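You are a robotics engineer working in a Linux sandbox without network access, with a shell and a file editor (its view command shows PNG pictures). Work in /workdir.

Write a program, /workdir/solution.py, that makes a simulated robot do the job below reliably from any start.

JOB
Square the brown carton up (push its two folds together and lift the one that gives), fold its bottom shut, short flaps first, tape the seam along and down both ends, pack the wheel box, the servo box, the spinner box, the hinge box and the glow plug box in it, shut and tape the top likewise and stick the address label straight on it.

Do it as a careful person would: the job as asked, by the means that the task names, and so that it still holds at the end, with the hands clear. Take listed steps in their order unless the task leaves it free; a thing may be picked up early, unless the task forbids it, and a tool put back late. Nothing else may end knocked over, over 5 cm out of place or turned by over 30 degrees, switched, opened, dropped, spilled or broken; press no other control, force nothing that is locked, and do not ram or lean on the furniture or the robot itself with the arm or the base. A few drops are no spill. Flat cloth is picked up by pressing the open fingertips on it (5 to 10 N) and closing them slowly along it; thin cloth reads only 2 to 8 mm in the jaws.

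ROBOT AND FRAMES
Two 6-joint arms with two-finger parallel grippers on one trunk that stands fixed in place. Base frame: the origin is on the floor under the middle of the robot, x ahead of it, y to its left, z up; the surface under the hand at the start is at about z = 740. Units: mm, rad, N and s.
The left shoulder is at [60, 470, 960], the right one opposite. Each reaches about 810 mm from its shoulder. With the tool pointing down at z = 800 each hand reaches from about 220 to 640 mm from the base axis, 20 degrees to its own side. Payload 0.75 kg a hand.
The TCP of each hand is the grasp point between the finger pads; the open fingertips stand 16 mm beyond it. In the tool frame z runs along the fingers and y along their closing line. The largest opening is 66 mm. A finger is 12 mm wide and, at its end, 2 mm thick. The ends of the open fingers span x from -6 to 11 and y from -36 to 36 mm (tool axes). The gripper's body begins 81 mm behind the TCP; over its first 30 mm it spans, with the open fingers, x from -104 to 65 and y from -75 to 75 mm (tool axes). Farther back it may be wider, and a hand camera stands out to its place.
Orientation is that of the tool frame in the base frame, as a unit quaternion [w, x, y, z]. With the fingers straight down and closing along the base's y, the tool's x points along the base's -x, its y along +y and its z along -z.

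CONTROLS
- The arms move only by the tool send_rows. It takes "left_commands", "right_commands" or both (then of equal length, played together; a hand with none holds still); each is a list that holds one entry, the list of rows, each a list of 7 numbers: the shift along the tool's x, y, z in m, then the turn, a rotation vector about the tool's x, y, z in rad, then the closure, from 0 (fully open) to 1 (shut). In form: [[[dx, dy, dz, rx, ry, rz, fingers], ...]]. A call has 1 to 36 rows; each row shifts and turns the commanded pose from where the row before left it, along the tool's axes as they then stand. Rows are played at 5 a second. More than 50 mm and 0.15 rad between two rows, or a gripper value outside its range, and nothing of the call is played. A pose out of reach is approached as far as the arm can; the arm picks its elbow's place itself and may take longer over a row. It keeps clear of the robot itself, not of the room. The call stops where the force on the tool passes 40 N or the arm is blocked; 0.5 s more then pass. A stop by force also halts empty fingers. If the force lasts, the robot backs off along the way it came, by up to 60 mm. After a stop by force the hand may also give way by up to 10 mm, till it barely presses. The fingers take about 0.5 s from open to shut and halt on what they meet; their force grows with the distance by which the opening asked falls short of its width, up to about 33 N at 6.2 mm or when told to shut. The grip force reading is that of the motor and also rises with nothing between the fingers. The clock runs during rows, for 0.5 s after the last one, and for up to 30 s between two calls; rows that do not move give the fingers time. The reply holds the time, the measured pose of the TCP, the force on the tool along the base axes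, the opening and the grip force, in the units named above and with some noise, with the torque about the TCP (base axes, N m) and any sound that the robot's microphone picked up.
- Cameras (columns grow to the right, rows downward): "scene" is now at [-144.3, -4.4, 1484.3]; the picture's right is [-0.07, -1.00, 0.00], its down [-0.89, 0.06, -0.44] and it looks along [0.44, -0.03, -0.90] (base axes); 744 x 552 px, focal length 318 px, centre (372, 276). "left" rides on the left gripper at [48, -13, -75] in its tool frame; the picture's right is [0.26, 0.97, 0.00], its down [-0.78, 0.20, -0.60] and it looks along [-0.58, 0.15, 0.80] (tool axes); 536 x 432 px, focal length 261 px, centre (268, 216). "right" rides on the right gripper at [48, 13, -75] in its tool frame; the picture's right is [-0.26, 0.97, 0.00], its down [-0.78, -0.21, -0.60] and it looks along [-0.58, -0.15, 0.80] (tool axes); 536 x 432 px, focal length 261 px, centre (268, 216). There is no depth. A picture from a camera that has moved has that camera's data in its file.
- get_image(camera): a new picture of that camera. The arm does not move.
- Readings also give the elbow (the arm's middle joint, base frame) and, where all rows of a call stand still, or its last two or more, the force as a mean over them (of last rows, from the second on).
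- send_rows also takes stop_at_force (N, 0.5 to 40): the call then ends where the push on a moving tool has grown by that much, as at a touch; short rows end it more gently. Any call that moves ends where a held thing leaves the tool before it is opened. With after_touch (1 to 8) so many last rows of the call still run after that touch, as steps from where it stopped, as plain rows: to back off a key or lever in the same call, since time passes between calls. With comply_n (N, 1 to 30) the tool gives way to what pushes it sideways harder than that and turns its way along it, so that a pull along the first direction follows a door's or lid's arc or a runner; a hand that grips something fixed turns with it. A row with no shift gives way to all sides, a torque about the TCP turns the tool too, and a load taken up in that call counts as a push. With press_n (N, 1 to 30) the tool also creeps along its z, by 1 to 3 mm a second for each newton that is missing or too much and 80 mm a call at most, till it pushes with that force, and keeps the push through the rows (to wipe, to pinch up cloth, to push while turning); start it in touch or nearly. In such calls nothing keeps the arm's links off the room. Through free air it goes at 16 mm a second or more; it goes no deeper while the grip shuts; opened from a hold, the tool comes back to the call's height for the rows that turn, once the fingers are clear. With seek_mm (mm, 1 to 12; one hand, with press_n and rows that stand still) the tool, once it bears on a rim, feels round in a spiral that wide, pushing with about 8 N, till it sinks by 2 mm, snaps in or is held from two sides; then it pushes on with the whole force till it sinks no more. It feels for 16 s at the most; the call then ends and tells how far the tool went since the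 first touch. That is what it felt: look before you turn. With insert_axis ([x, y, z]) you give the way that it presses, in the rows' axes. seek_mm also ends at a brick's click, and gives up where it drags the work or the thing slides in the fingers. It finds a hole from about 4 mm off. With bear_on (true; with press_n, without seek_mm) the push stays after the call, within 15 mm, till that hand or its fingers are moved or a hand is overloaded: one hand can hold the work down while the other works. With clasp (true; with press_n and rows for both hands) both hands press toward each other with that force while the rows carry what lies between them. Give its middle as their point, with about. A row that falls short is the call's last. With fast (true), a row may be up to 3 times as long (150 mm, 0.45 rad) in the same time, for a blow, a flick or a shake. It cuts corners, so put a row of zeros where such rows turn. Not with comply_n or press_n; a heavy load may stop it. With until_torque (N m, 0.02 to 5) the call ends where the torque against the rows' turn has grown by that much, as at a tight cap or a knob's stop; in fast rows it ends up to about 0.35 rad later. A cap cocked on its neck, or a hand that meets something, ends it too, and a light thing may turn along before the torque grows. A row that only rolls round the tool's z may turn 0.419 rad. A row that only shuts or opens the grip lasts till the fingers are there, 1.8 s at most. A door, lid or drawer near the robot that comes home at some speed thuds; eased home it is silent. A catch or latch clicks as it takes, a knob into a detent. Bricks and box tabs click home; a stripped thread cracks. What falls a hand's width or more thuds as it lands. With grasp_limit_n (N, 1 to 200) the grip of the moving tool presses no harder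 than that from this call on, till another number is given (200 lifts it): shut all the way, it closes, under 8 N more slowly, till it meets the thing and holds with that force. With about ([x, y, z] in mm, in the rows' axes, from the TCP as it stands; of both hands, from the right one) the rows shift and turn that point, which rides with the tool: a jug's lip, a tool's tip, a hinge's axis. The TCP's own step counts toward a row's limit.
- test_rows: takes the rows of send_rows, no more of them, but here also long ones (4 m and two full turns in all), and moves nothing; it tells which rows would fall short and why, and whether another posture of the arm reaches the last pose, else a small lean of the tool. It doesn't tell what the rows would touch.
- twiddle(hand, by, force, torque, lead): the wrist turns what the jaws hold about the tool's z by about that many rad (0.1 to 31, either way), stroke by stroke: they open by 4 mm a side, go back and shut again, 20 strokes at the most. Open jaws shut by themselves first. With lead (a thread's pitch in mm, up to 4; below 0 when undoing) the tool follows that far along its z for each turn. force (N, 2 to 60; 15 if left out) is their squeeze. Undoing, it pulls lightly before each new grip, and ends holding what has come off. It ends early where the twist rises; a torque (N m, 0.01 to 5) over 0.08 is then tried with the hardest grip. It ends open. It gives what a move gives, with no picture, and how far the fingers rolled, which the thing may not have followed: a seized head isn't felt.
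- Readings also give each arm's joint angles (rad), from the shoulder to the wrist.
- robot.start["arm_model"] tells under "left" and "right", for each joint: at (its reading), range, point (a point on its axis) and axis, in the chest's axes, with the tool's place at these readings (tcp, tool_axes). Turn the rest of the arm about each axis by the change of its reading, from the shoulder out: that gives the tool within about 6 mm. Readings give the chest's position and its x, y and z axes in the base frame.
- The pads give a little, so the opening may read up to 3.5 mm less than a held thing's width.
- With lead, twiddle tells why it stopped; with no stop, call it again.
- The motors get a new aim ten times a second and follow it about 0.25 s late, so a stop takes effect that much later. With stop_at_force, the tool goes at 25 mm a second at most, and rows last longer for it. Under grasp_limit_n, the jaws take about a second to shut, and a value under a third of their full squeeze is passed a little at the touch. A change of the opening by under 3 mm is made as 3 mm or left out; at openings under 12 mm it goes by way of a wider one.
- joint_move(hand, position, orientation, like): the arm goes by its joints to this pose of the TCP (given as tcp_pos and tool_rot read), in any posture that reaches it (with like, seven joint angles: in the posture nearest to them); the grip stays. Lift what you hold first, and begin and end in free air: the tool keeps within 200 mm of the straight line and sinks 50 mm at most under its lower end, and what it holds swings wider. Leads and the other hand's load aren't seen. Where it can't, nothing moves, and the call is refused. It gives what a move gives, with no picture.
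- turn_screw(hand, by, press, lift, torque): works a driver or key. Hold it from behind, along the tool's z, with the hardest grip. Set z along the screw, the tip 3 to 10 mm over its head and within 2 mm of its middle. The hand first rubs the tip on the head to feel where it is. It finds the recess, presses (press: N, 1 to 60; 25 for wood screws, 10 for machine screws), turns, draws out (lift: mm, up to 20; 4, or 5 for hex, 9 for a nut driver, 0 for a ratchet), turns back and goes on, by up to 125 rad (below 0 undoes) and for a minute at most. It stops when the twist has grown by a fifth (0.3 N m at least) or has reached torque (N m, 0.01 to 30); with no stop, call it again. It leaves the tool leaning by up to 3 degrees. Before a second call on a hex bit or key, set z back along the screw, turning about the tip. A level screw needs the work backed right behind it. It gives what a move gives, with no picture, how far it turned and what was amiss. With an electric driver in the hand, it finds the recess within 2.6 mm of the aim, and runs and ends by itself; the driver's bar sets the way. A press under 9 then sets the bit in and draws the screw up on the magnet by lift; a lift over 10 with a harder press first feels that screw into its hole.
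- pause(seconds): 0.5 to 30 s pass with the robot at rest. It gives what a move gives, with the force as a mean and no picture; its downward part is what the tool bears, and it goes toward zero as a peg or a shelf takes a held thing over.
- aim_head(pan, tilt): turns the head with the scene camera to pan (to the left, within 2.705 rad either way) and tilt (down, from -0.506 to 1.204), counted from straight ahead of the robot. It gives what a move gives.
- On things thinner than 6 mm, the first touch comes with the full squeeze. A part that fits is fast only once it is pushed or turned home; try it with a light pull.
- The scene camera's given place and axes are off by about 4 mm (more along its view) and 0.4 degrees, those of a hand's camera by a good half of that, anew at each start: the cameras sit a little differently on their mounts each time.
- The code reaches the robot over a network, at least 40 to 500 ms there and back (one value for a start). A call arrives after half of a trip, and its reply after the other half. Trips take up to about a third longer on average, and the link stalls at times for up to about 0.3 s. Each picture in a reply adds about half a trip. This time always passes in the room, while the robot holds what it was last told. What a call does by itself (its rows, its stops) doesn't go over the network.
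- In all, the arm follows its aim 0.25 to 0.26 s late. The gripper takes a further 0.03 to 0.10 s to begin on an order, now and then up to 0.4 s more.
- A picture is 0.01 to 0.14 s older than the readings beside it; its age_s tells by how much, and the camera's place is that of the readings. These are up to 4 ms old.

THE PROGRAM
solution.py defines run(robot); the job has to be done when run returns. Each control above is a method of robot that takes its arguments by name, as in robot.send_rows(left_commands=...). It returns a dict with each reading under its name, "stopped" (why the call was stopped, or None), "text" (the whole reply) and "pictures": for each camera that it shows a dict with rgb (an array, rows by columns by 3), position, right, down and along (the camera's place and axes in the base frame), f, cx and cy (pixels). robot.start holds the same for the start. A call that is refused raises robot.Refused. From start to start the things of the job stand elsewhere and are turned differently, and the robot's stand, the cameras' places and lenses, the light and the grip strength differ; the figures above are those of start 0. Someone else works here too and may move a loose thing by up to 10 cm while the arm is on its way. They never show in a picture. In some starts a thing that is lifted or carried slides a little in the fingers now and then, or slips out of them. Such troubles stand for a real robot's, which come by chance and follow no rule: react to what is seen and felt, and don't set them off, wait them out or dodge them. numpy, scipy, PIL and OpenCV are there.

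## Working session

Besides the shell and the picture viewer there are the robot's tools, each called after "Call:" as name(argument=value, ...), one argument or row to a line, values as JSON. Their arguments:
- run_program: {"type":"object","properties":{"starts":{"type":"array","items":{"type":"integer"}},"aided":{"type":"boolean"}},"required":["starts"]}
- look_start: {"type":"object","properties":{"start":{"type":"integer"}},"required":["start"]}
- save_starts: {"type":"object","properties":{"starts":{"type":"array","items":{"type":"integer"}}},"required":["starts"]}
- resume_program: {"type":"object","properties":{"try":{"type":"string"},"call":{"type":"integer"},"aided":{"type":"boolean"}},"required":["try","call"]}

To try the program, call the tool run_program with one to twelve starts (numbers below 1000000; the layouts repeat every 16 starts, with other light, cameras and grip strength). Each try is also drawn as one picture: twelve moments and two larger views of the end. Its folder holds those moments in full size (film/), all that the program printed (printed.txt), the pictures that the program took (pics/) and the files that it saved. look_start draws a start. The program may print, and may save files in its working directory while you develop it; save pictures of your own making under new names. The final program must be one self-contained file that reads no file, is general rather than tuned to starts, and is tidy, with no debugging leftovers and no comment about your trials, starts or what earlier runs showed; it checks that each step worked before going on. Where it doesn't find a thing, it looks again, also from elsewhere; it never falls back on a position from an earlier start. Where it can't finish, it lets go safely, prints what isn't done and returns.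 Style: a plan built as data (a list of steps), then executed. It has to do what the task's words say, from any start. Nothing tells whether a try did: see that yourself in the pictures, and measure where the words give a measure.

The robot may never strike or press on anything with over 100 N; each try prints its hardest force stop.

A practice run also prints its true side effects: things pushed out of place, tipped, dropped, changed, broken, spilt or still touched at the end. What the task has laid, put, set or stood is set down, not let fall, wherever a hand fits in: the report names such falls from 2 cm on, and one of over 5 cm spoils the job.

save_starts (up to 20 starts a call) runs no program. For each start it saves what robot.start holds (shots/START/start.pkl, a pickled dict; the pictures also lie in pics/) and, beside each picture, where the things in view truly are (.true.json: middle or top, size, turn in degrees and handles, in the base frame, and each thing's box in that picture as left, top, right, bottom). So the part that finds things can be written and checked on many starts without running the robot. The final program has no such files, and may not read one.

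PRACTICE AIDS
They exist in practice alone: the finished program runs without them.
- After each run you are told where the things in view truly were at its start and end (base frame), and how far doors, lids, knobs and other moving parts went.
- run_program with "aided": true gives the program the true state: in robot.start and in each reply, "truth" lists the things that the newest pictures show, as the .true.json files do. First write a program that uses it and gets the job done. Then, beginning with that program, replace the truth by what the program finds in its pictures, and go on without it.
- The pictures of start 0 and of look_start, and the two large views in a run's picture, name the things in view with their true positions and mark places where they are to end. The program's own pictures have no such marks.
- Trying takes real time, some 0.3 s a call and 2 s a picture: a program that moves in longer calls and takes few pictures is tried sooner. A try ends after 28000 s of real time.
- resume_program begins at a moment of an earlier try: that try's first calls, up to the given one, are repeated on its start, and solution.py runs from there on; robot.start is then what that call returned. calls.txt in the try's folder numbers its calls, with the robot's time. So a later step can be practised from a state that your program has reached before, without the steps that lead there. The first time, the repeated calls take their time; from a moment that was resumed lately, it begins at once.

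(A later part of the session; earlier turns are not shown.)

View /workdir/v/all0.png

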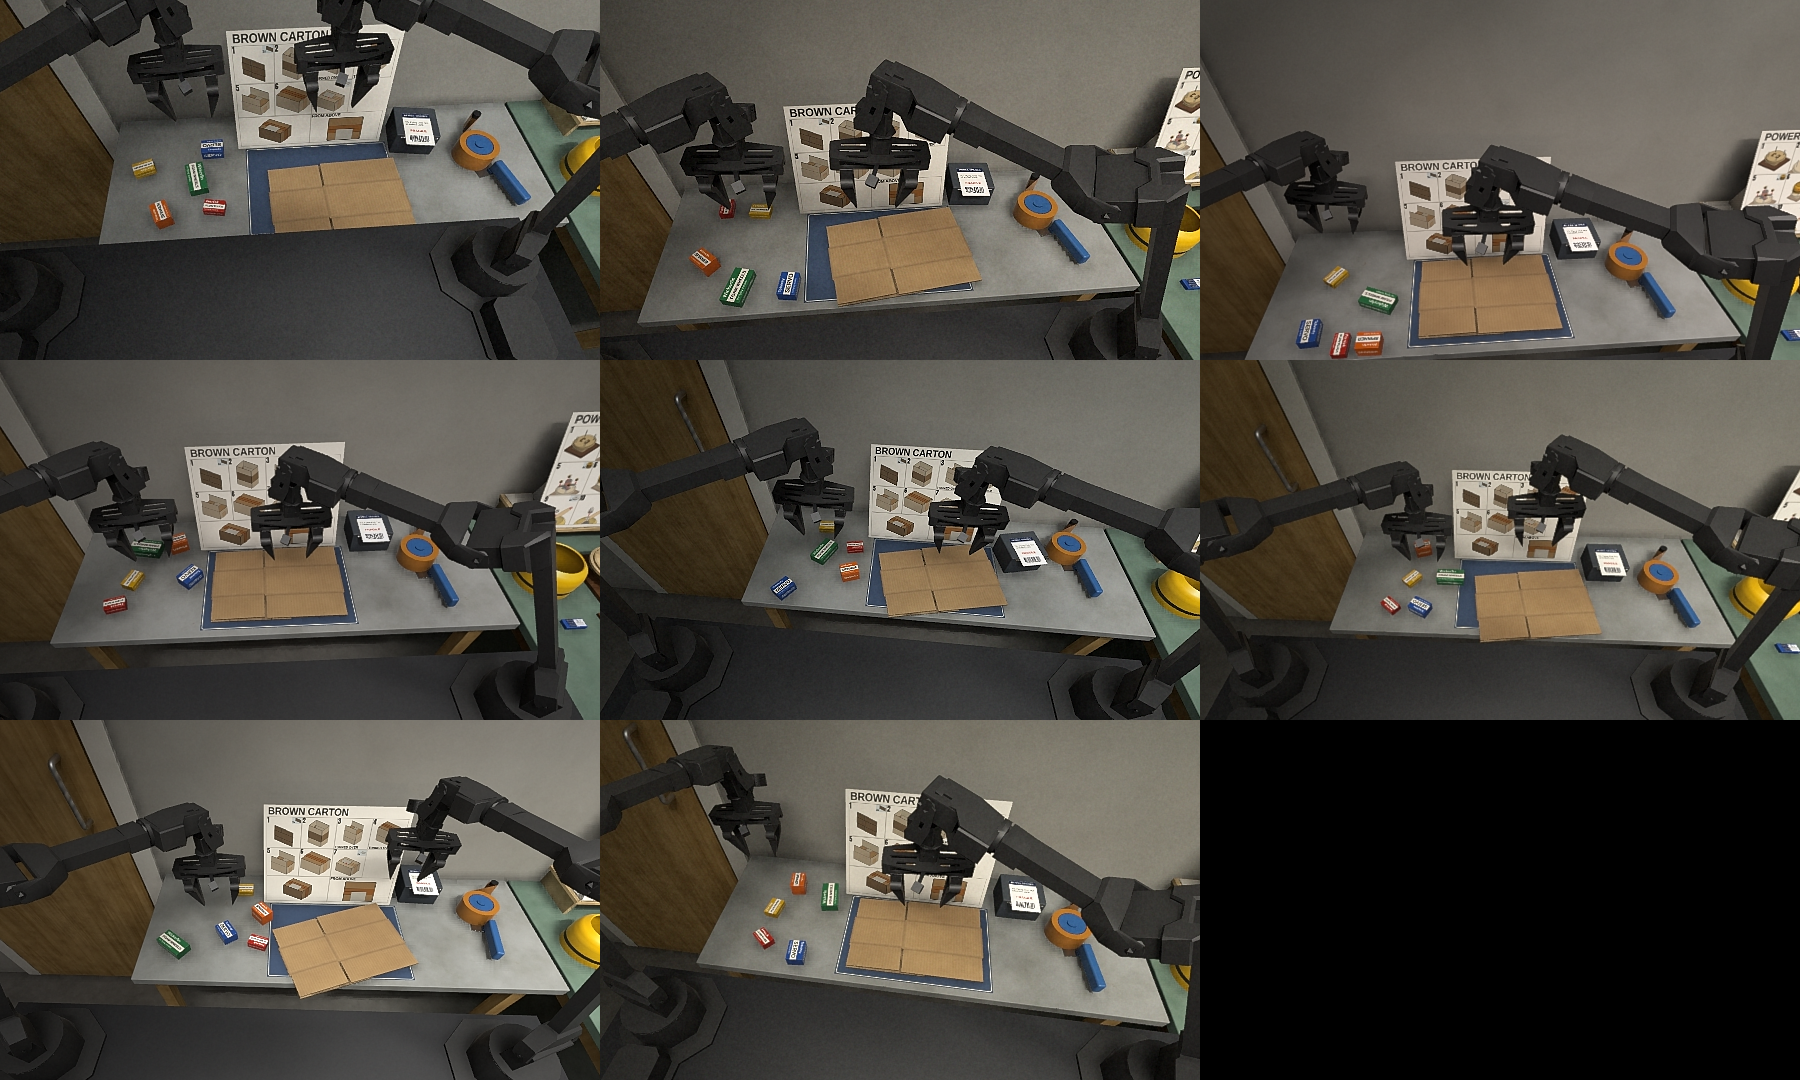

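View /workdir/v/all1.png

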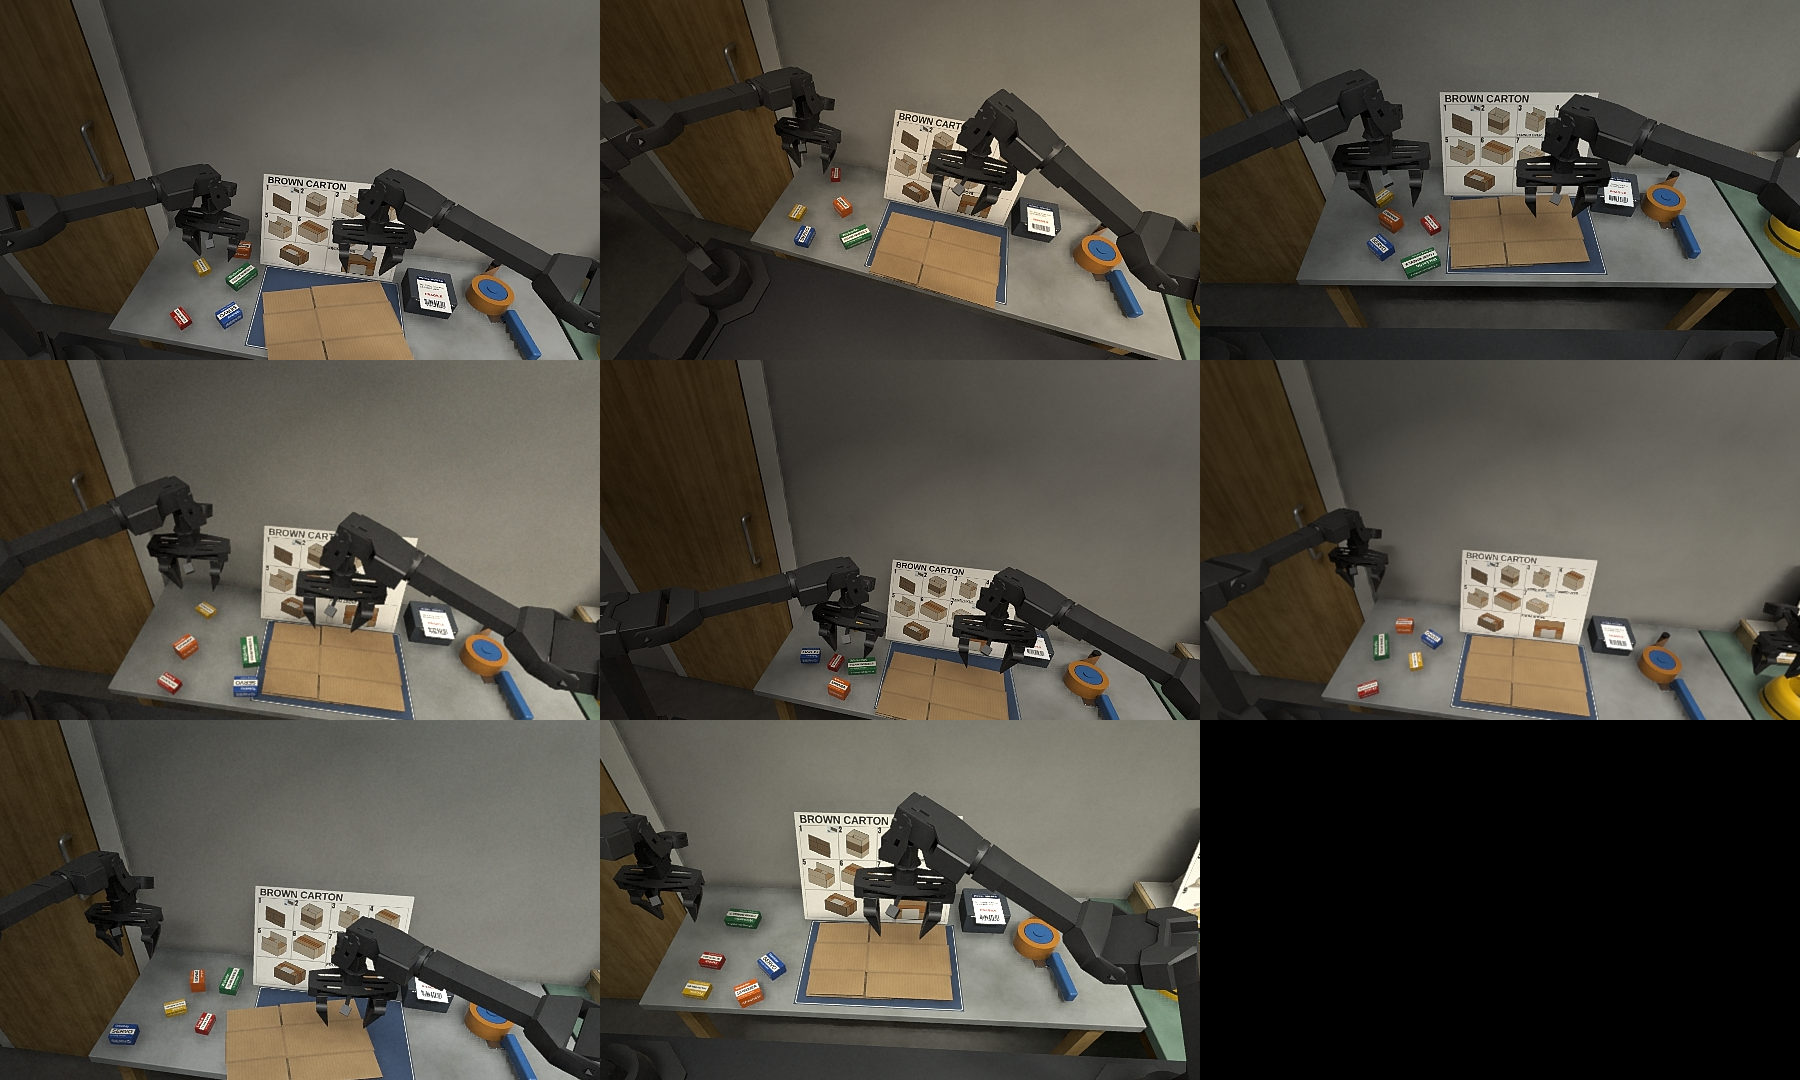

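```bash
cd /workdir; python3 - <<'E'
import json
for s in [2,13,11]:
    T={}
    for c in ['scene','left','right']:
        for t in json.load(open(f'shots/{s}/pics/000_{c}.true.json'))['things']:
            T[t['name']]=t
    print('---',s)
    for n,t in T.items():
        if 'box' in n: continue
        t.pop('box',None);print(t)
E
```

```text
--- 2
{'name': 'brown carton', 'centre': [420.0, -10.0, 742.0], 'size': [220.0, 101.0, 4.0], 'yaw': -90.0, 'tilt': 0, 'foot_top_z': [740.0, 743.0]}
{'name': 'brown carton inside', 'top': [375.0, -10.0, 818.0], 'size': [208.0, 138.0], 'yaw': -90.0}
{'name': 'address label', 'centre': [555.0, -375.0, 815.0], 'size': [76.0, 114.0, 0.0], 'yaw': -90.0, 'tilt': 0, 'foot_top_z': [814.0, 816.0]}
{'name': 'brown carton front bottom flap', 'centre': [331.0, -10.0, 742.0], 'handles': [[301.0, 26.0, 742.0]], 'moves': 'turns', 'axis': [0.0, 1.0, 0.0], 'pivot': [369.0, -10.0, 742.0], 'now': 0.0, 'shut_open': [90.0, 0.0]}
{'name': 'brown carton left bottom flap', 'centre': [335.0, 25.0, 748.0], 'handles': [[305.0, 1.0, 749.0]], 'moves': 'turns', 'axis': [0.0, -1.0, 0.03], 'pivot': [373.0, 25.0, 748.0], 'now': 0.0, 'shut_open': [90.0, 0.0]}
{'name': 'brown carton back bottom flap', 'centre': [331.0, -160.0, 751.0], 'handles': [[301.0, -196.0, 751.0]], 'moves': 'turns', 'axis': [0.0, -1.0, 0.0], 'pivot': [369.0, -160.0, 751.0], 'now': 0.0, 'shut_open': [90.0, 0.0]}
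{'name': 'brown carton left wall', 'centre': [420.0, 25.0, 748.0], 'moves': 'turns', 'axis': [-1.0, 0.0, 0.0], 'pivot': [420.0, -50.0, 749.0], 'now': 2.0, 'shut_open': [90.0, 0.0]}
{'name': 'brown carton back wall', 'centre': [420.0, -160.0, 751.0], 'moves': 'turns', 'axis': [-1.0, 0.0, 0.0], 'pivot': [420.0, -270.0, 749.0], 'now': 178.0, 'shut_open': [90.0, 0.0]}
{'name': 'brown carton left top flap', 'centre': [505.0, 25.0, 748.0], 'handles': [[535.0, 25.0, 748.0]], 'moves': 'turns', 'axis': [0.0, 1.0, -0.03], 'pivot': [467.0, 25.0, 748.0], 'now': 0.0, 'shut_open': [90.0, 0.0]}
{'name': 'brown carton front top flap', 'centre': [509.0, -10.0, 742.0], 'handles': [[539.0, -10.0, 742.0]], 'moves': 'turns', 'axis': [0.0, -1.0, 0.0], 'pivot': [471.0, -10.0, 742.0], 'now': 0.0, 'shut_open': [90.0, 0.0]}
{'name': 'brown carton back top flap', 'centre': [509.0, -160.0, 751.0], 'handles': [[539.0, -160.0, 751.0]], 'moves': 'turns', 'axis': [0.0, 1.0, 0.0], 'pivot': [471.0, -160.0, 751.0], 'now': 0.0, 'shut_open': [90.0, 0.0]}
--- 13
{'name': 'brown carton inside', 'top': [375.0, -10.0, 818.0], 'size': [208.0, 138.0], 'yaw': -90.0}
{'name': 'address label', 'centre': [555.0, -375.0, 815.0], 'size': [76.0, 114.0, 0.0], 'yaw': -90.0, 'tilt': 0, 'foot_top_z': [814.0, 816.0]}
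{'name': 'blue tape gun', 'centre': [454.0, -518.0, 769.0], 'size': [307.0, 125.0, 58.0], 'yaw': 5.0, 'tilt': 0, 'foot_top_z': [740.0, 798.0], 'handles': [[362.0, -543.0, 769.0]]}
{'name': 'round cowl', 'centre': [400.0, -850.0, 784.0], 'size': [157.0, 154.0, 88.0], 'yaw': -90.0, 'tilt': 0, 'foot_top_z': [740.0, 828.0]}
{'name': 'speed controller', 'centre': [240.0, -850.0, 747.0], 'size': [55.0, 27.0, 15.0], 'yaw': -90.0, 'tilt': 0, 'foot_top_z': [740.0, 755.0]}
{'name': 'label feeder', 'centre': [581.0, -375.0, 777.0], 'size': [120.0, 118.0, 75.0], 'yaw': -90.0, 'tilt': 0, 'foot_top_z': [740.0, 815.0]}
--- 11
{'name': 'brown carton', 'centre': [420.0, -10.0, 742.0], 'size': [220.0, 101.0, 4.0], 'yaw': -90.0, 'tilt': 0, 'foot_top_z': [740.0, 743.0]}
{'name': 'brown carton inside', 'top': [375.0, -10.0, 818.0], 'size': [208.0, 138.0], 'yaw': -90.0}
{'name': 'address label', 'centre': [555.0, -375.0, 815.0], 'size': [76.0, 114.0, 0.0], 'yaw': -90.0, 'tilt': 0, 'foot_top_z': [814.0, 816.0]}
{'name': 'brown carton front bottom flap', 'centre': [331.0, -10.0, 742.0], 'handles': [[301.0, 26.0, 742.0]], 'moves': 'turns', 'axis': [0.0, 1.0, 0.0], 'pivot': [369.0, -10.0, 742.0], 'now': 0.0, 'shut_open': [90.0, 0.0]}
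{'name': 'brown carton left bottom flap', 'centre': [335.0, 25.0, 748.0], 'handles': [[305.0, 1.0, 749.0]], 'moves': 'turns', 'axis': [0.0, -1.0, 0.03], 'pivot': [373.0, 25.0, 748.0], 'now': 0.0, 'shut_open': [90.0, 0.0]}
{'name': 'brown carton back bottom flap', 'centre': [331.0, -160.0, 751.0], 'handles': [[301.0, -196.0, 751.0]], 'moves': 'turns', 'axis': [0.0, -1.0, 0.0], 'pivot': [369.0, -160.0, 751.0], 'now': 0.0, 'shut_open': [90.0, 0.0]}
{'name': 'brown carton left wall', 'centre': [420.0, 25.0, 748.0], 'moves': 'turns', 'axis': [-1.0, 0.0, 0.0], 'pivot': [420.0, -50.0, 749.0], 'now': 2.0, 'shut_open': [90.0, 0.0]}
{'name': 'brown carton back wall', 'centre': [420.0, -160.0, 751.0], 'moves': 'turns', 'axis': [-1.0, 0.0, 0.0], 'pivot': [420.0, -270.0, 749.0], 'now': 178.0, 'shut_open': [90.0, 0.0]}
{'name': 'brown carton left top flap', 'centre': [505.0, 25.0, 748.0], 'handles': [[535.0, 25.0, 748.0]], 'moves': 'turns', 'axis': [0.0, 1.0, -0.03], 'pivot': [467.0, 25.0, 748.0], 'now': 0.0, 'shut_open': [90.0, 0.0]}
{'name': 'brown carton front top flap', 'centre': [509.0, -10.0, 742.0], 'handles': [[539.0, -10.0, 742.0]], 'moves': 'turns', 'axis': [0.0, -1.0, 0.0], 'pivot': [471.0, -10.0, 742.0], 'now': 0.0, 'shut_open': [90.0, 0.0]}
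{'name': 'carton leaflet', 'centre': [627.0, -65.0, 885.0], 'size': [420.0, 136.0, 290.0], 'yaw': -90.0, 'tilt': 0, 'foot_top_z': [740.0, 1030.0]}
```

```bash
cd /workdir; mkdir -p dev; cat > dev/base0.py <<'E'
import numpy as np, time, json, pickle
from scipy.spatial.transform import Rotation as Rot
np.set_printoptions(precision=2, suppress=True, linewidth=200)
def A(*a): return np.array(a,float)
def unit(v): v=np.asarray(v,float); return v/np.linalg.norm(v)
def q2R(q): return Rot.from_quat([q[1],q[2],q[3],q[0]]).as_matrix()
def R2q(R): x,y,z,w=Rot.from_matrix(R).as_quat(); return [w,x,y,z]
def rv(v): return Rot.from_rotvec(v).as_matrix()
def logR(R): return Rot.from_matrix(R).as_rotvec()
def frame(z,y):
    z=unit(z); y=np.asarray(y,float); y=unit(y-z*(y@z)); return np.column_stack([np.cross(y,z),y,z])
def framex(z,x):
    z=unit(z); x=np.asarray(x,float); x=unit(x-z*(x@z)); return np.column_stack([x,np.cross(z,x),z])
class B:
    def __init__(s,robot):
        s.r=robot; s.last=robot.start; s.cmd={}; s.g={}
        for h in ('left','right'):
            s.cmd[h]=s.pose(h); s.g[h]=1-s.last[h+'_width']/66
    def pose(s,h): return A(*s.last[h+'_tcp_pos']),q2R(s.last[h+'_tool_rot'])
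    def rows(s,h,p,R,n,g):
        p0,R0=s.cmd[h]; w=logR(R0.T@R); out=[]
        for i in range(n):
            Ri=R0@rv(w*i/n); out.append([*(Ri.T@(p-p0)/n/1000),*(w/n),g])
        return [[float(x) for x in r] for r in out]
    def go(s,step=30,rstep=0.12,**kw):
        tg={h:kw.pop(h) for h in ('left','right') if h in kw}
        n=1
        for h,t in tg.items():
            p0,R0=s.cmd[h]; n=max(n,int(np.ceil(np.linalg.norm(t[0]-p0)/step)),int(np.ceil(np.linalg.norm(logR(R0.T@t[1]))/rstep)))
        rows={}
        for h,t in tg.items():
            if len(t)>2: s.g[h]=t[2]
            rows[h]=s.rows(h,t[0],t[1],n,float(np.clip(s.g[h],0,1)))
        for i in range(0,n,36):
            s.last=s.r.send_rows(**{h+'_commands':[rows[h][i:i+36]] for h in tg},**kw)
            if s.last['stopped']: break
        for h,t in tg.items():
            s.cmd[h]=(t[0],t[1]) if not s.last['stopped'] else s.pose(h)
            p,R=s.pose(h)
            print(h,'t',s.last['t'],'cmd',t[0],'err',p-t[0],'rot',np.degrees(logR(R@t[1].T)),'F',s.last[h+'_ft_force'],'w',s.last[h+'_width'],s.last['stopped'],list(s.last.get('pictures',{})))
        return s.last
E
cat dev/base0.py > solution.py; cat >> solution.py <<'E'
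def run(robot):
    b=B(robot)
    print([m for m in dir(robot) if not m.startswith('_')])
    def tr(r):
        for t in r.get('truth',[]): print('   ',t)
    # leaflet
    r=b.go(right=(A(470,-90,960),frame((1,0.1,0.3),(0,1,0))),left=(A(330,380,1050),frame((0,0,-1),(0,1,0))))
    print(r['text']); print(r.keys())
    r=robot.get_image(camera='right'); print(r['text'])
    r=b.go(right=(A(500,-90,900),frame((1,0.1,-0.5),(0,1,0))))
    r=robot.get_image(camera='right')
    r=b.go(right=(A(480,-370,900),frame((0.2,0,-1),(0,1,0))))
    r=robot.get_image(camera='right'); tr(r)
    r=b.go(right=(A(490,-375,850),frame((1,0,-0.6),(0,1,0))))
    r=robot.get_image(camera='right')
    r=b.go(right=(A(450,-520,900),frame((0.2,0,-1),(0,1,0))))
    r=robot.get_image(camera='right'); tr(r)
    r=b.go(right=(A(520,-500,840),frame((0.5,0,-1),(0,1,0))))
    r=robot.get_image(camera='right')
    r=b.go(right=(A(380,-520,850),frame((0.2,0,-1),(0,1,0))))
    r=robot.get_image(camera='right')
    r=b.go(right=(A(300,-650,1050),frame((0.2,0,-1),(0,1,0))))
    r=robot.aim_head(pan=-0.3,tilt=0.8); print(r['text'])
    r=robot.get_image(camera='scene'); tr(r)
E
```

```text
(no output)
```

Call:
run_program(
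  starts=[2],
  aided=true,
)

```text
start 2: the program ran to its end; ended at 22 s after 17 calls; force stops 0; side effects: none; picture: runs/003_start2/film.png
truly, at the start (base frame, mm): brown carton middle [420.0, -10.0, 742.0], turned -90.0 degrees; wheel box middle [407.0, 209.0, 753.0], turned 68.0 degrees; brown carton inside top [375.0, -10.0, 818.0], turned -90.0 degrees; servo box middle [318.0, 365.0, 755.0], turned -176.0 degrees; spinner box middle [278.0, 212.0, 760.0], turned 89.0 degrees; hinge box middle [498.0, 342.0, 750.0], turned -34.0 degrees; glow plug box middle [283.0, 283.0, 751.0], turned 179.0 degrees; address label middle [555.0, -375.0, 815.0], turned -90.0 degrees; brown carton front bottom flap middle [331.0, -10.0, 742.0], turned to 0.0 degrees (shut 90.0, open 0.0); brown carton left bottom flap middle [335.0, 25.0, 748.0], turned to 0.0 degrees (shut 90.0, open 0.0); brown carton back bottom flap middle [331.0, -160.0, 751.0], turned to 0.0 degrees (shut 90.0, open 0.0); brown carton left wall middle [420.0, 25.0, 748.0], turned to 2.0 degrees (shut 90.0, open 0.0); brown carton back wall middle [420.0, -160.0, 751.0], turned to 178.0 degrees (shut 90.0, open 0.0); brown carton left top flap middle [505.0, 25.0, 748.0], turned to 0.0 degrees (shut 90.0, open 0.0); brown carton front top flap middle [509.0, -10.0, 742.0], turned to 0.0 degrees (shut 90.0, open 0.0); brown carton back top flap middle [509.0, -160.0, 751.0], turned to 0.0 degrees (shut 90.0, open 0.0)
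truly, at the end (base frame, mm): brown carton middle [420.0, -10.0, 742.0], turned -90.0 degrees; wheel box middle [407.0, 209.0, 753.0], turned 68.0 degrees; brown carton inside top [375.0, -10.0, 818.0], turned -90.0 degrees; servo box middle [318.0, 365.0, 755.0], turned -176.0 degrees; spinner box middle [278.0, 212.0, 760.0], turned 89.0 degrees; hinge box middle [498.0, 342.0, 750.0], turned -34.0 degrees; glow plug box middle [283.0, 283.0, 751.0], turned 179.0 degrees; address label middle [555.0, -375.0, 815.0], turned -90.0 degrees; blue tape gun middle [454.0, -518.0, 769.0], turned 5.0 degrees; label feeder middle [581.0, -375.0, 777.0], turned -90.0 degrees; brown carton right top flap middle [505.0, -195.0, 744.0], turned to -0.0 degrees (shut 90.0, open 0.0); brown carton back wall middle [420.0, -160.0, 751.0], turned to 178.0 degrees (shut 90.0, open 0.0); brown carton back bottom flap middle [331.0, -160.0, 751.0], turned to 0.0 degrees (shut 90.0, open 0.0); brown carton back top flap middle [509.0, -160.0, 751.0], turned to 0.0 degrees (shut 90.0, open 0.0); round cowl middle [400.0, -850.0, 784.0], turned -90.0 degrees; carton leaflet middle [627.0, -65.0, 885.0], turned -90.0 degrees
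truly, parts that move: brown carton front bottom flap turns from 90 (shut) to 0 (open) degrees: 0 at the start, 0 to 0 on the way, 0 at the end; brown carton left bottom flap turns from 90 (shut) to 0 (open) degrees: 0 at the start, 0 to 0 on the way, 0 at the end; brown carton back bottom flap turns from 90 (shut) to 0 (open) degrees: 0 at the start, 0 to 0 on the way, 0 at the end; brown carton left wall turns from 90 (shut) to 0 (open) degrees: 2 at the start, 2 to 2 on the way, 2 at the end; brown carton back wall turns from 90 (shut) to 0 (open) degrees: 178 at the start, 178 to 178 on the way, 178 at the end; brown carton left top flap turns from 90 (shut) to 0 (open) degrees: 0 at the start, 0 to 0 on the way, 0 at the end; brown carton front top flap turns from 90 (shut) to 0 (open) degrees: 0 at the start, 0 to 0 on the way, 0 at the end; brown carton back top flap turns from 90 (shut) to 0 (open) degrees: 0 at the start, 0 to 0 on the way, 0 at the end
op_z': [740.0, 743.0]}
    {'name': 'wheel box', 'centre': [407.0, 209.0, 753.0], 'size': [92.0, 50.0, 26.0], 'yaw': 68.0, 'tilt': 0, 'foot_top_z': [740.0, 766.0]}
    {'name': 'brown carton inside', 'top': [375.0, -10.0, 818.0], 'size': [208.0, 138.0], 'yaw': -90.0}
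    {'name': 'servo box', 'centre': [318.0, 365.0, 755.0], 'size': [62.0, 45.0, 30.0], 'yaw': -176.0, 'tilt': 0, 'foot_top_z': [740.0, 770.0]}
    {'name': 'spinner box', 'centre': [278.0, 212.0, 760.0], 'size': [56.0, 42.0, 40.0], 'yaw': 89.0, 'tilt': 0, 'foot_top_z': [740.0, 780.0]}
    {'name': 'hinge box', 'centre': [498.0, 342.0, 750.0], 'size': [58.0, 40.0, 20.0], 'yaw': -34.0, 'tilt': 0, 'foot_top_z': [740.0, 760.0]}
    {'name': 'glow plug box', 'centre': [283.0, 283.0, 751.0], 'size': [56.0, 36.0, 22.0], 'yaw': 179.0, 'tilt': 0, 'foot_top_z': [740.0, 762.0]}
    {'name': 'address label', 'centre': [555.0, -375.0, 815.0], 'size': [76.0, 114.0, 0.0], 'yaw': -90.0, 'tilt': 0, 'foot_top_z': [814.0, 816.0]}
    {'name': 'blue tape gun', 'centre': [454.0, -518.0, 769.0], 'size': [307.0, 125.0, 58.0], 'yaw': 5.0, 'tilt': 0, 'foot_top_z': [740.0, 798.0], 'handles': [[362.0, -543.0, 769.0]]}
    {'name': 'label feeder', 'centre': [581.0, -375.0, 777.0], 'size': [120.0, 118.0, 75.0], 'yaw': -90.0, 'tilt': 0, 'foot_top_z': [740.0, 815.0]}
    {'name': 'brown carton right top flap', 'centre': [505.0, -195.0, 744.0], 'handles': [[535.0, -195.0, 744.0]], 'moves': 'turns', 'axis': [0.0, -1.0, 0.03], 'pivot': [467.0, -195.0, 744.0], 'now': -0.0, 'shut_open': [90.0, 0.0]}
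    {'name': 'brown carton back wall', 'centre': [420.0, -160.0, 751.0], 'moves': 'turns', 'axis': [-1.0, 0.0, 0.0], 'pivot': [420.0, -270.0, 749.0], 'now': 178.0, 'shut_open': [90.0, 0.0]}
    {'name': 'brown carton back bottom flap', 'centre': [331.0, -160.0, 751.0], 'handles': [[301.0, -196.0, 751.0]], 'moves': 'turns', 'axis': [0.0, -1.0, 0.0], 'pivot': [369.0, -160.0, 751.0], 'now': 0.0, 'shut_open': [90.0, 0.0]}
    {'name': 'brown carton back top flap', 'centre': [509.0, -160.0, 751.0], 'handles': [[539.0, -160.0, 751.0]], 'moves': 'turns', 'axis': [0.0, 1.0, 0.0], 'pivot': [471.0, -160.0, 751.0], 'now': 0.0, 'shut_open': [90.0, 0.0]}
    {'name': 'round cowl', 'centre': [400.0, -850.0, 784.0], 'size': [157.0, 154.0, 88.0], 'yaw': -90.0, 'tilt': 0, 'foot_top_z': [740.0, 828.0]}
    {'name': 'carton leaflet', 'centre': [627.0, -65.0, 885.0], 'size': [420.0, 136.0, 290.0], 'yaw': -90.0, 'tilt': 0, 'foot_top_z': [740.0, 1030.0]}
```

```bash
cd /workdir/runs/003_start2; ls -R . | head -100; cat calls.txt; cut -c1-250 printed.txt | grep -v "^    {"
```

```text
.:
calls.txt
film
film.png
pics
printed.txt
solution.py

./film:
00_0s.png
01_0s.png
02_6s.png
03_6s.png
04_12s.png
05_12s.png
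06_19s.png
07_19s.png
08_22s.png
09_22s.png
10_22s.png
11_22s.png

./pics:
000_left.json
000_left.png
000_right.json
000_right.png
000_scene.json
000_scene.png
002_right.json
002_right.png
005_right.json
005_right.png
007_right.json
007_right.png
010_right.json
010_right.png
012_right.json
012_right.png
014_right.json
014_right.png
017_right.json
017_right.png
020_scene.json
020_scene.png
1 3.9 s send_rows
2 4.1 s get_image
3 6.4 s send_rows
4 6.6 s get_image
5 9.5 s send_rows
6 9.8 s get_image
7 12.4 s send_rows
8 12.6 s get_image
9 14.4 s send_rows
10 14.6 s get_image
11 16.4 s send_rows
12 16.7 s get_image
13 18.6 s send_rows
14 18.8 s get_image
15 20.1 s send_rows
16 21.6 s aim_head
17 21.8 s get_image
['Refused', 'start']
left t 3.9 cmd [ 330.  380. 1050.] err [ 2.1 -0.9 -2.2] rot [0.   0.23 0.  ] F [6.1, -2.7, 1.4] w 66.1 None []
right t 3.9 cmd [470. -90. 960.] err [-0.6 -1.3  3.9] rot [0.27 0.52 0.13] F [-3.3, -5.2, 2.9] w 66.1 None []
t: 3.9
left_tcp_pos: [332.1, 379.1, 1047.8]
left_tool_rot: [-0.002, 0.0, 1.0, 0.0]
left_ft_force: [6.1, -2.7, 1.4]
left_ft_torque: [-0.05, -0.14, -0.01]
left_width: 66.1
left_grasp_force: 0.0
left_joint angles: [0.321, -0.234, 0.0, 1.866, 0.002, 1.515, 0.321]
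left_elbow: [49.0, 474.0, 1266.0]
right_tcp_pos: [469.4, -91.3, 963.9]
right_tool_rot: [0.799, -0.037, 0.6, 0.031]
right_ft_force: [-3.3, -5.2, 2.9]
right_ft_torque: [-0.03, 0.17, 0.06]
right_width: 66.1
right_grasp_force: 0.1
right_joint angles: [1.025, 0.71, 0.0, 1.789, -2.258, 1.445, 2.616]
right_elbow: [185.0, -263.8, 1148.9]
left joints allow a turn about the tool's z of: [3.316, -2.618]
right joints allow a turn about the tool's z of: [0.349, -5.585]
chest position: [-0.1, -0.0, 960.0]
chest axes: [[1.0, 0.0, 0.0], [0.0, 1.0, 0.0], [0.0, 0.0, 1.0]]
head pan, tilt: [-0.065, 0.777]
dict_keys(['stopped', 'text', 't', 'left_tcp_pos', 'left_tool_rot', 'left_ft_force', 'left_ft_torque', 'left_width', 'left_grasp_force', 'left_joint angles', 'left_elbow', 'right_tcp_pos', 'right_tool_rot', 'right_ft_force', 'right_ft_torque', 'right
taken
right t 6.4 cmd [500. -90. 900.] err [ -2.2  -1.6 -16.7] rot [-1.78  1.04  0.23] F [0.1, 0.5, -4.3] w 66.1 None []
right t 9.5 cmd [ 480. -370.  900.] err [-4.3  3.1 -5.4] rot [0.57 0.76 0.06] F [-3.8, -0.6, -2.7] w 66.1 None []
right t 12.4 cmd [ 490. -375.  850.] err [2.5 2.6 5.2] rot [ 1.09 -0.04 -0.3 ] F [1.2, -0.3, 2.7] w 66.1 None []
right t 14.4 cmd [ 450. -520.  900.] err [ 19.3  94.8 -42.8] rot [  0.56 -28.21   0.17] F [0.6, 1.6, -1.9] w 66.1 None []
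right t 16.4 cmd [ 520. -500.  840.] err [39.4 92.4 11.9] rot [  0.87 -28.97  -0.15] F [-4.8, -0.8, 2.4] w 66.1 None []
right t 18.6 cmd [ 380. -520.  850.] err [ 60.2  95.8 -55.9] rot [  0.84 -30.06  -0.27] F [2.3, 0.7, -0.9] w 66.1 None []
right t 20.1 cmd [ 300. -650. 1050.] err [ 105.9  199.7 -236.2] rot [  0.5  -28.93  -0.3 ] F [4.7, 1.8, -4.6] w 66.1 None []
t: 21.6
left_tcp_pos: [329.6, 380.3, 1048.0]
left_tool_rot: [-0.003, -0.002, 1.0, 0.0]
left_ft_force: [2.2, -1.4, -0.9]
left_ft_torque: [0.02, -0.02, -0.02]
left_width: 66.1
left_grasp_force: 0.1
left_joint angles: [0.319, -0.243, 0.0, 1.873, 0.002, 1.517, 0.321]
left_elbow: [46.0, 473.9, 1266.2]
right_tcp_pos: [405.3, -450.5, 813.6]
right_tool_rot: [0.344, 0.003, 0.939, 0.004]
right_ft_force: [3.4, -0.2, -4.7]
right_ft_torque: [0.0, 0.13, 0.01]
right_width: 66.1
right_grasp_force: 0.1
right_joint angles: [0.086, 0.168, 0.0, 2.604, -2.988, 0.333, 3.07]
right_elbow: [168.0, -460.8, 1245.9]
chest position: [-0.1, -0.0, 960.0]
chest axes: [[1.0, 0.0, 0.0], [0.0, 1.0, 0.0], [0.0, 0.0, 1.0]]
head pan, tilt: [-0.302, 0.801]
```

View /workdir/runs/003_start2/film.png

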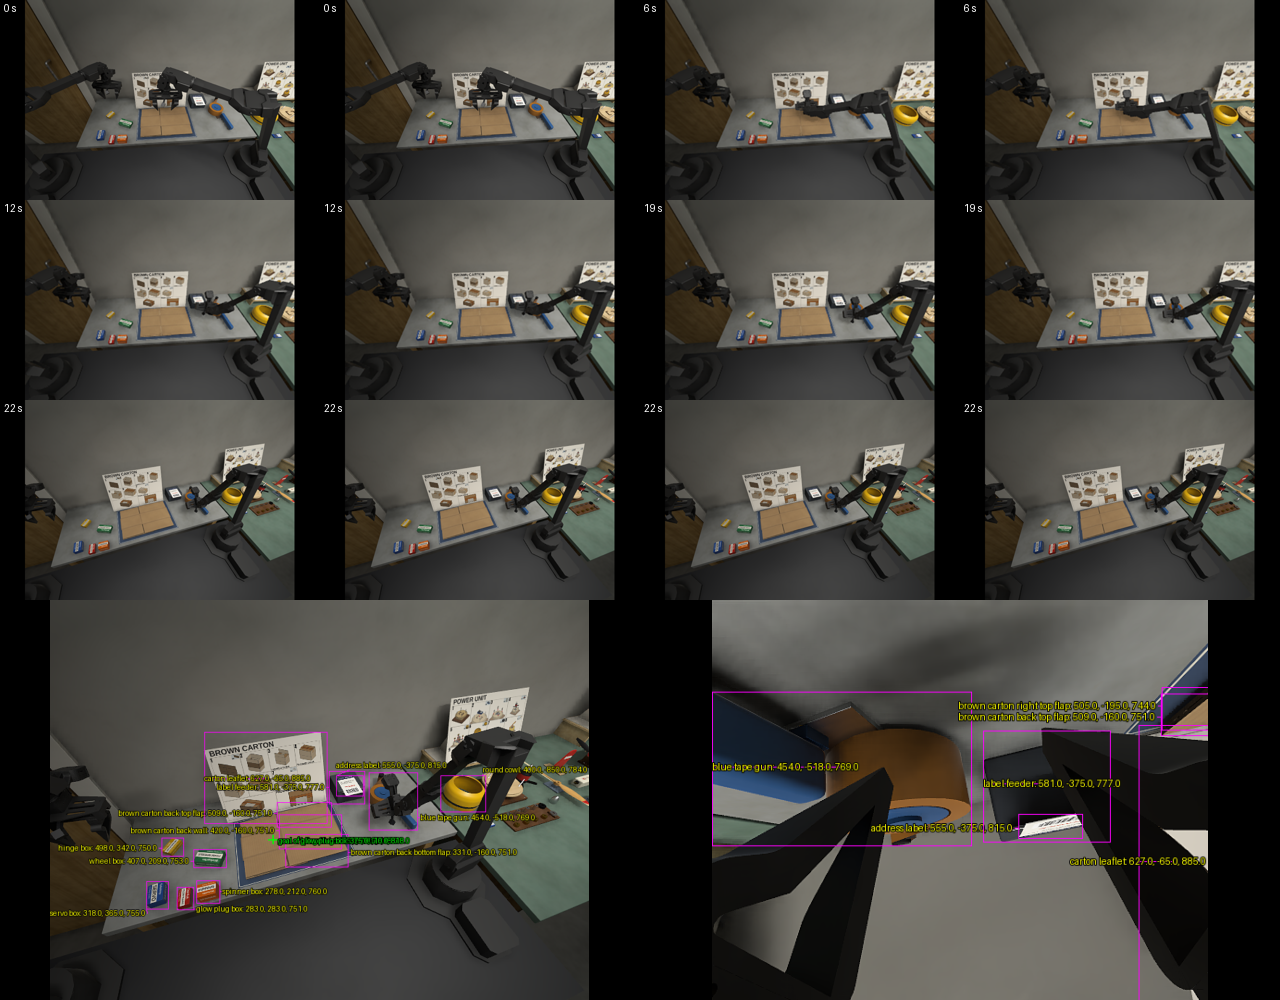

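```bash
cd /workdir; cat > tools/mont.py <<'E'
import sys,cv2,numpy as np
# usage: mont.py out cols scale files...   (file:r rotates by 180, file:x0,y0,x1,y1 crops)
out,cols,sc=sys.argv[1],int(sys.argv[2]),float(sys.argv[3])
ims=[]
for f in sys.argv[4:]:
    parts=f.split(':'); im=cv2.imread(parts[0])
    for p in parts[1:]:
        if p=='r': im=im[::-1,::-1]
        elif p=='g': im=(255*(im/255.)**0.6).astype(np.uint8)
        else:
            x0,y0,x1,y1=map(int,p.split(',')); im=im[y0:y1,x0:x1]
    im=cv2.resize(np.ascontiguousarray(im),None,fx=sc,fy=sc,interpolation=cv2.INTER_CUBIC if sc>1 else cv2.INTER_AREA)
    cv2.putText(im,parts[0].split('/')[-1][:-4],(3,14),cv2.FONT_HERSHEY_SIMPLEX,0.5,(0,255,255),1)
    ims.append(im)
H=max(i.shape[0] for i in ims);W=max(i.shape[1] for i in ims)
rows=(len(ims)+cols-1)//cols
M=np.zeros((rows*H,cols*W,3),np.uint8)
for k,i in enumerate(ims): M[k//cols*H:k//cols*H+i.shape[0],k%cols*W:k%cols*W+i.shape[1]]=i
cv2.imwrite(out,M)
E
P=runs/003_start2/pics; python3 tools/mont.py v/a.png 3 1.2 $P/002_right.png:r $P/005_right.png:r $P/007_right.png:r $P/010_right.png:r $P/012_right.png:r $P/014_right.png:r
```

```text
(no output)
```

View /workdir/v/a.png

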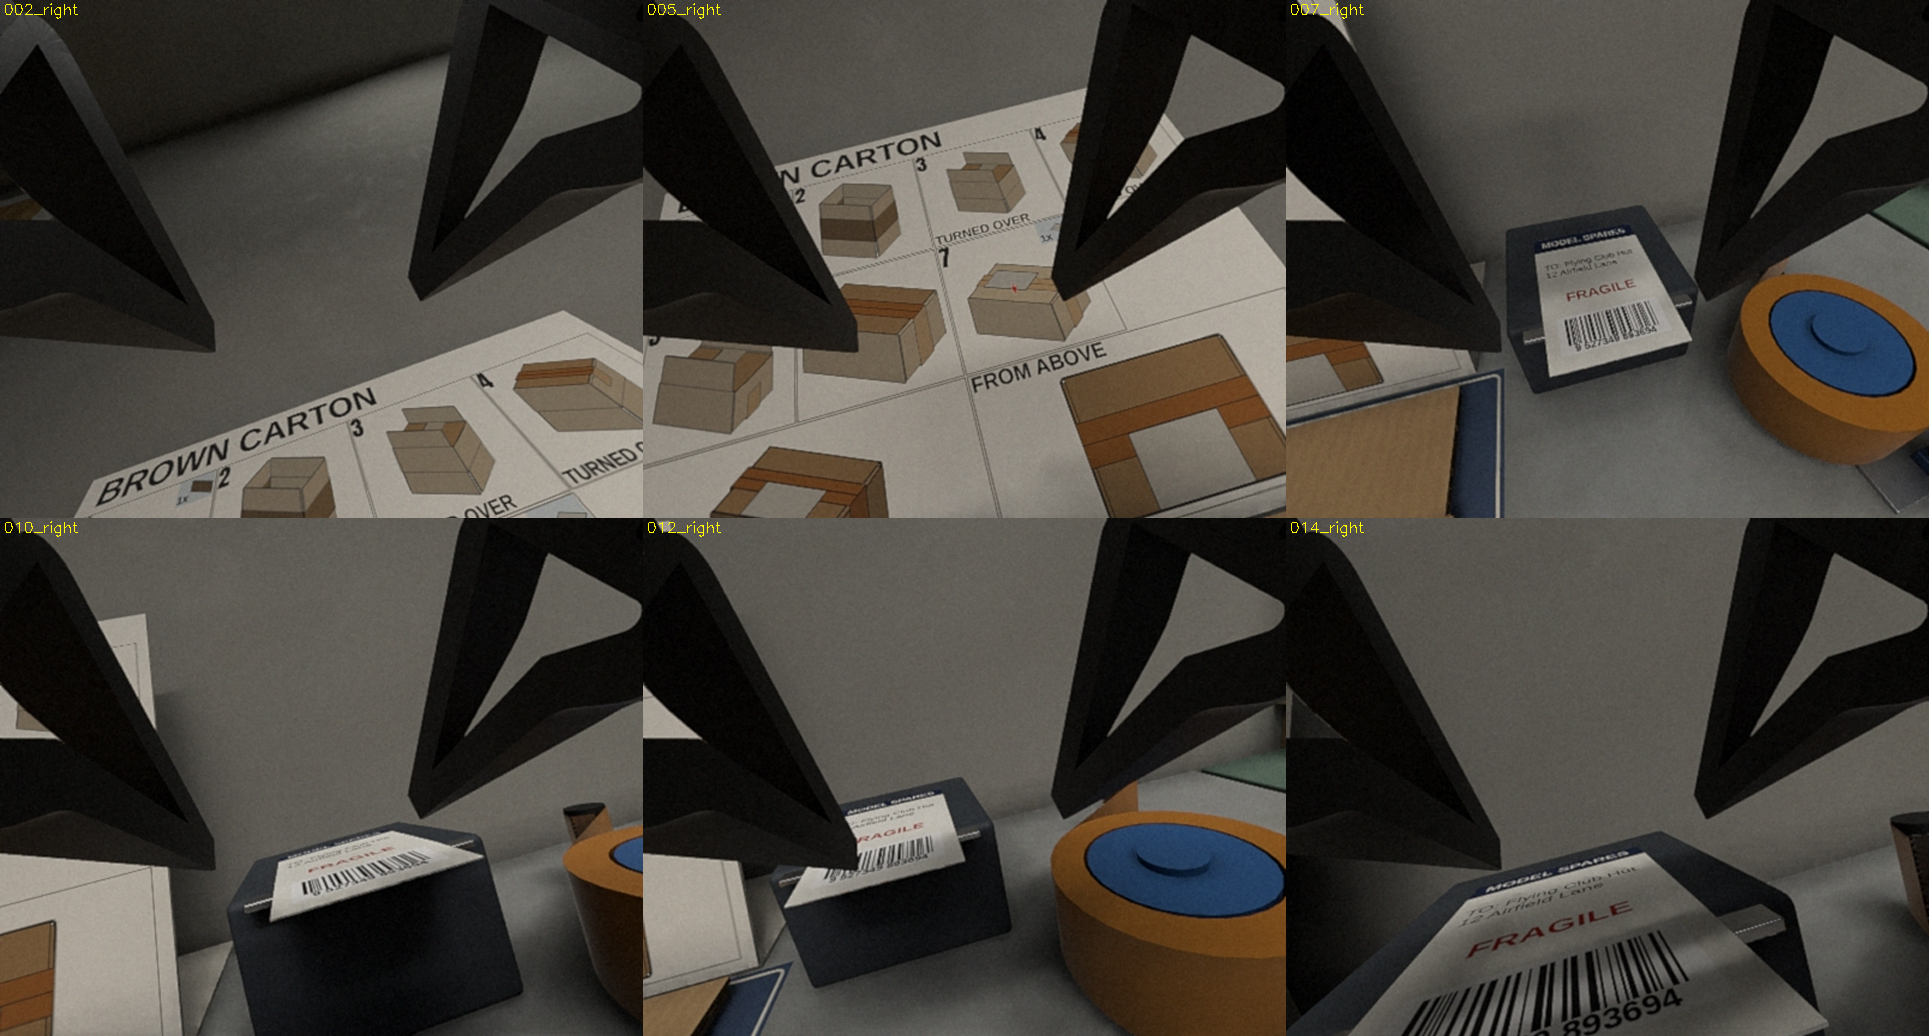

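```bash
cd /workdir; python3 - <<'E'
import pickle,numpy as np
from scipy.spatial.transform import Rotation as Rot
from scipy.optimize import least_squares
np.set_printoptions(precision=3,suppress=True,linewidth=200)
Rz=lambda a:Rot.from_rotvec([0,0,a]).as_matrix();Ry=lambda a:Rot.from_rotvec([0,a,0]).as_matrix()
D=[]
for s in range(16):
    d=pickle.load(open(f'shots/{s}/start.pkl','rb'))
    for h,sg in (('left',-1),('right',1)):
        m=d['arm_model'][h];D.append((sg,np.array(m['at']),np.array(m['point']),np.array(m['tcp']),np.array(m['tool_axes']).T))
        if s<4:
            p=d['pictures'][h];q=d[h+'_tool_rot'];R=Rot.from_quat(q[1:]+q[:1]).as_matrix()
            print(h,R.T@(p['position']-d[h+'_tcp_pos']),R.T@p['right'],R.T@p['down'],R.T@p['along'])
    print(s,d['head pan, tilt'],d['pictures']['scene']['position'],d['pictures']['scene']['along'],d['pictures']['scene']['right'])
def fk(x,sg,q):
    S=np.array([60,-470*sg,0]);R1=Rz(sg*q[0])@Ry(q[1]);E=S+R1@[x[0],0,x[1]]
    R2=R1@Ry(q[3]);W=E+R2@[0,0,x[2]];R=R2@Rz(sg*q[4])@Ry(q[5])@Rz(sg*q[6]);return E,W,W+R@[x[4],x[5],x[3]],R
def res(x):
    o=[]
    for sg,q,P,t,Rt in D:
        E,W,T,R=fk(x,sg,q);o+=[*(E-P[3]),*(W-P[5]),*(T-t),*(100*Rot.from_matrix(R.T@Rt).as_rotvec())]
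    return np.array(o)
r=least_squares(res,[60,300,300,200,0,0]);print(r.x,abs(r.fun).max())
E
```

```text
left [ 47.357 -12.139 -76.042] [ 0.255  0.967 -0.001] [-0.777  0.204 -0.596] [-0.576  0.153  0.803]
right [ 47.271  11.75  -74.245] [-0.257  0.966 -0.   ] [-0.776 -0.206 -0.597] [-0.577 -0.153  0.803]
0 [-0.07, 1.112] [-144.3   -4.4 1484.3] [ 0.442 -0.031 -0.896] [-0.07  -0.998  0.   ]
left [ 46.955 -12.645 -75.797] [ 0.256  0.967 -0.001] [-0.775  0.205 -0.597] [-0.577  0.154  0.802]
right [ 48.024  11.6   -74.557] [-0.256  0.967 -0.   ] [-0.775 -0.205 -0.597] [-0.578 -0.152  0.802]
1 [-0.087, 0.904] [-131.2   -6.5 1498.7] [ 0.616 -0.053 -0.786] [-0.086 -0.996  0.   ]
left [ 47.282 -13.038 -75.903] [0.256 0.967 0.002] [-0.776  0.207 -0.596] [-0.576  0.151  0.803]
right [ 48.697  12.957 -74.239] [-0.256  0.967  0.001] [-0.775 -0.205 -0.597] [-0.577 -0.154  0.802]
2 [-0.065, 0.777] [-124.5   -5.4 1508.9] [ 0.712 -0.046 -0.701] [-0.065 -0.998  0.   ]
left [ 47.506 -12.745 -75.6  ] [ 0.255  0.967 -0.004] [-0.777  0.202 -0.597] [-0.576  0.155  0.802]
right [ 48.02  13.5  -74.58] [-0.258  0.966 -0.003] [-0.776 -0.209 -0.596] [-0.576 -0.151  0.803]
3 [-0.04, 0.934] [-132.7   -3.  1496.5] [ 0.594 -0.024 -0.804] [-0.04  -0.999  0.   ]
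4 [0.096, 0.986] [-136.1    6.8 1492.8] [ 0.55   0.053 -0.834] [ 0.097 -0.995  0.   ]
5 [0.037, 0.958] [-134.2    2.6 1494.7] [ 0.574  0.021 -0.818] [ 0.037 -0.999  0.   ]
6 [0.021, 0.962] [-134.3    1.6 1494.5] [ 0.572  0.012 -0.82 ] [ 0.021 -1.     0.   ]
7 [0.143, 0.998] [-137.3   10.  1491.8] [ 0.536  0.077 -0.841] [ 0.142 -0.99   0.   ]
8 [0.192, 0.745] [-124.5   16.  1511.5] [ 0.721  0.14  -0.679] [ 0.19  -0.982  0.   ]
9 [0.3, 0.942] [-136.4   21.7 1495.8] [ 0.561  0.174 -0.809] [ 0.296 -0.955  0.   ]
10 [0.009, 0.88] [-129.6    0.6 1500.6] [ 0.637  0.005 -0.771] [ 0.008 -1.     0.   ]
11 [0.148, 0.768] [-124.9   12.3 1509.6] [ 0.711  0.107 -0.695] [ 0.148 -0.989  0.   ]
12 [0.223, 0.637] [-121.    19.4 1520.8] [ 0.783  0.177 -0.596] [ 0.221 -0.975  0.   ]
13 [0.143, 0.712] [-121.4   12.3 1513.4] [ 0.75   0.108 -0.653] [ 0.142 -0.99   0.   ]
14 [0.159, 0.693] [-121.9   13.6 1515.9] [ 0.759  0.122 -0.639] [ 0.159 -0.987  0.   ]
15 [0.051, 0.892] [-130.4    4.  1499.7] [ 0.627  0.032 -0.778] [ 0.051 -0.999  0.   ]
[ 59.549 300.001 299.999 199.755  -0.073  -0.006] 0.0978990454889876
```

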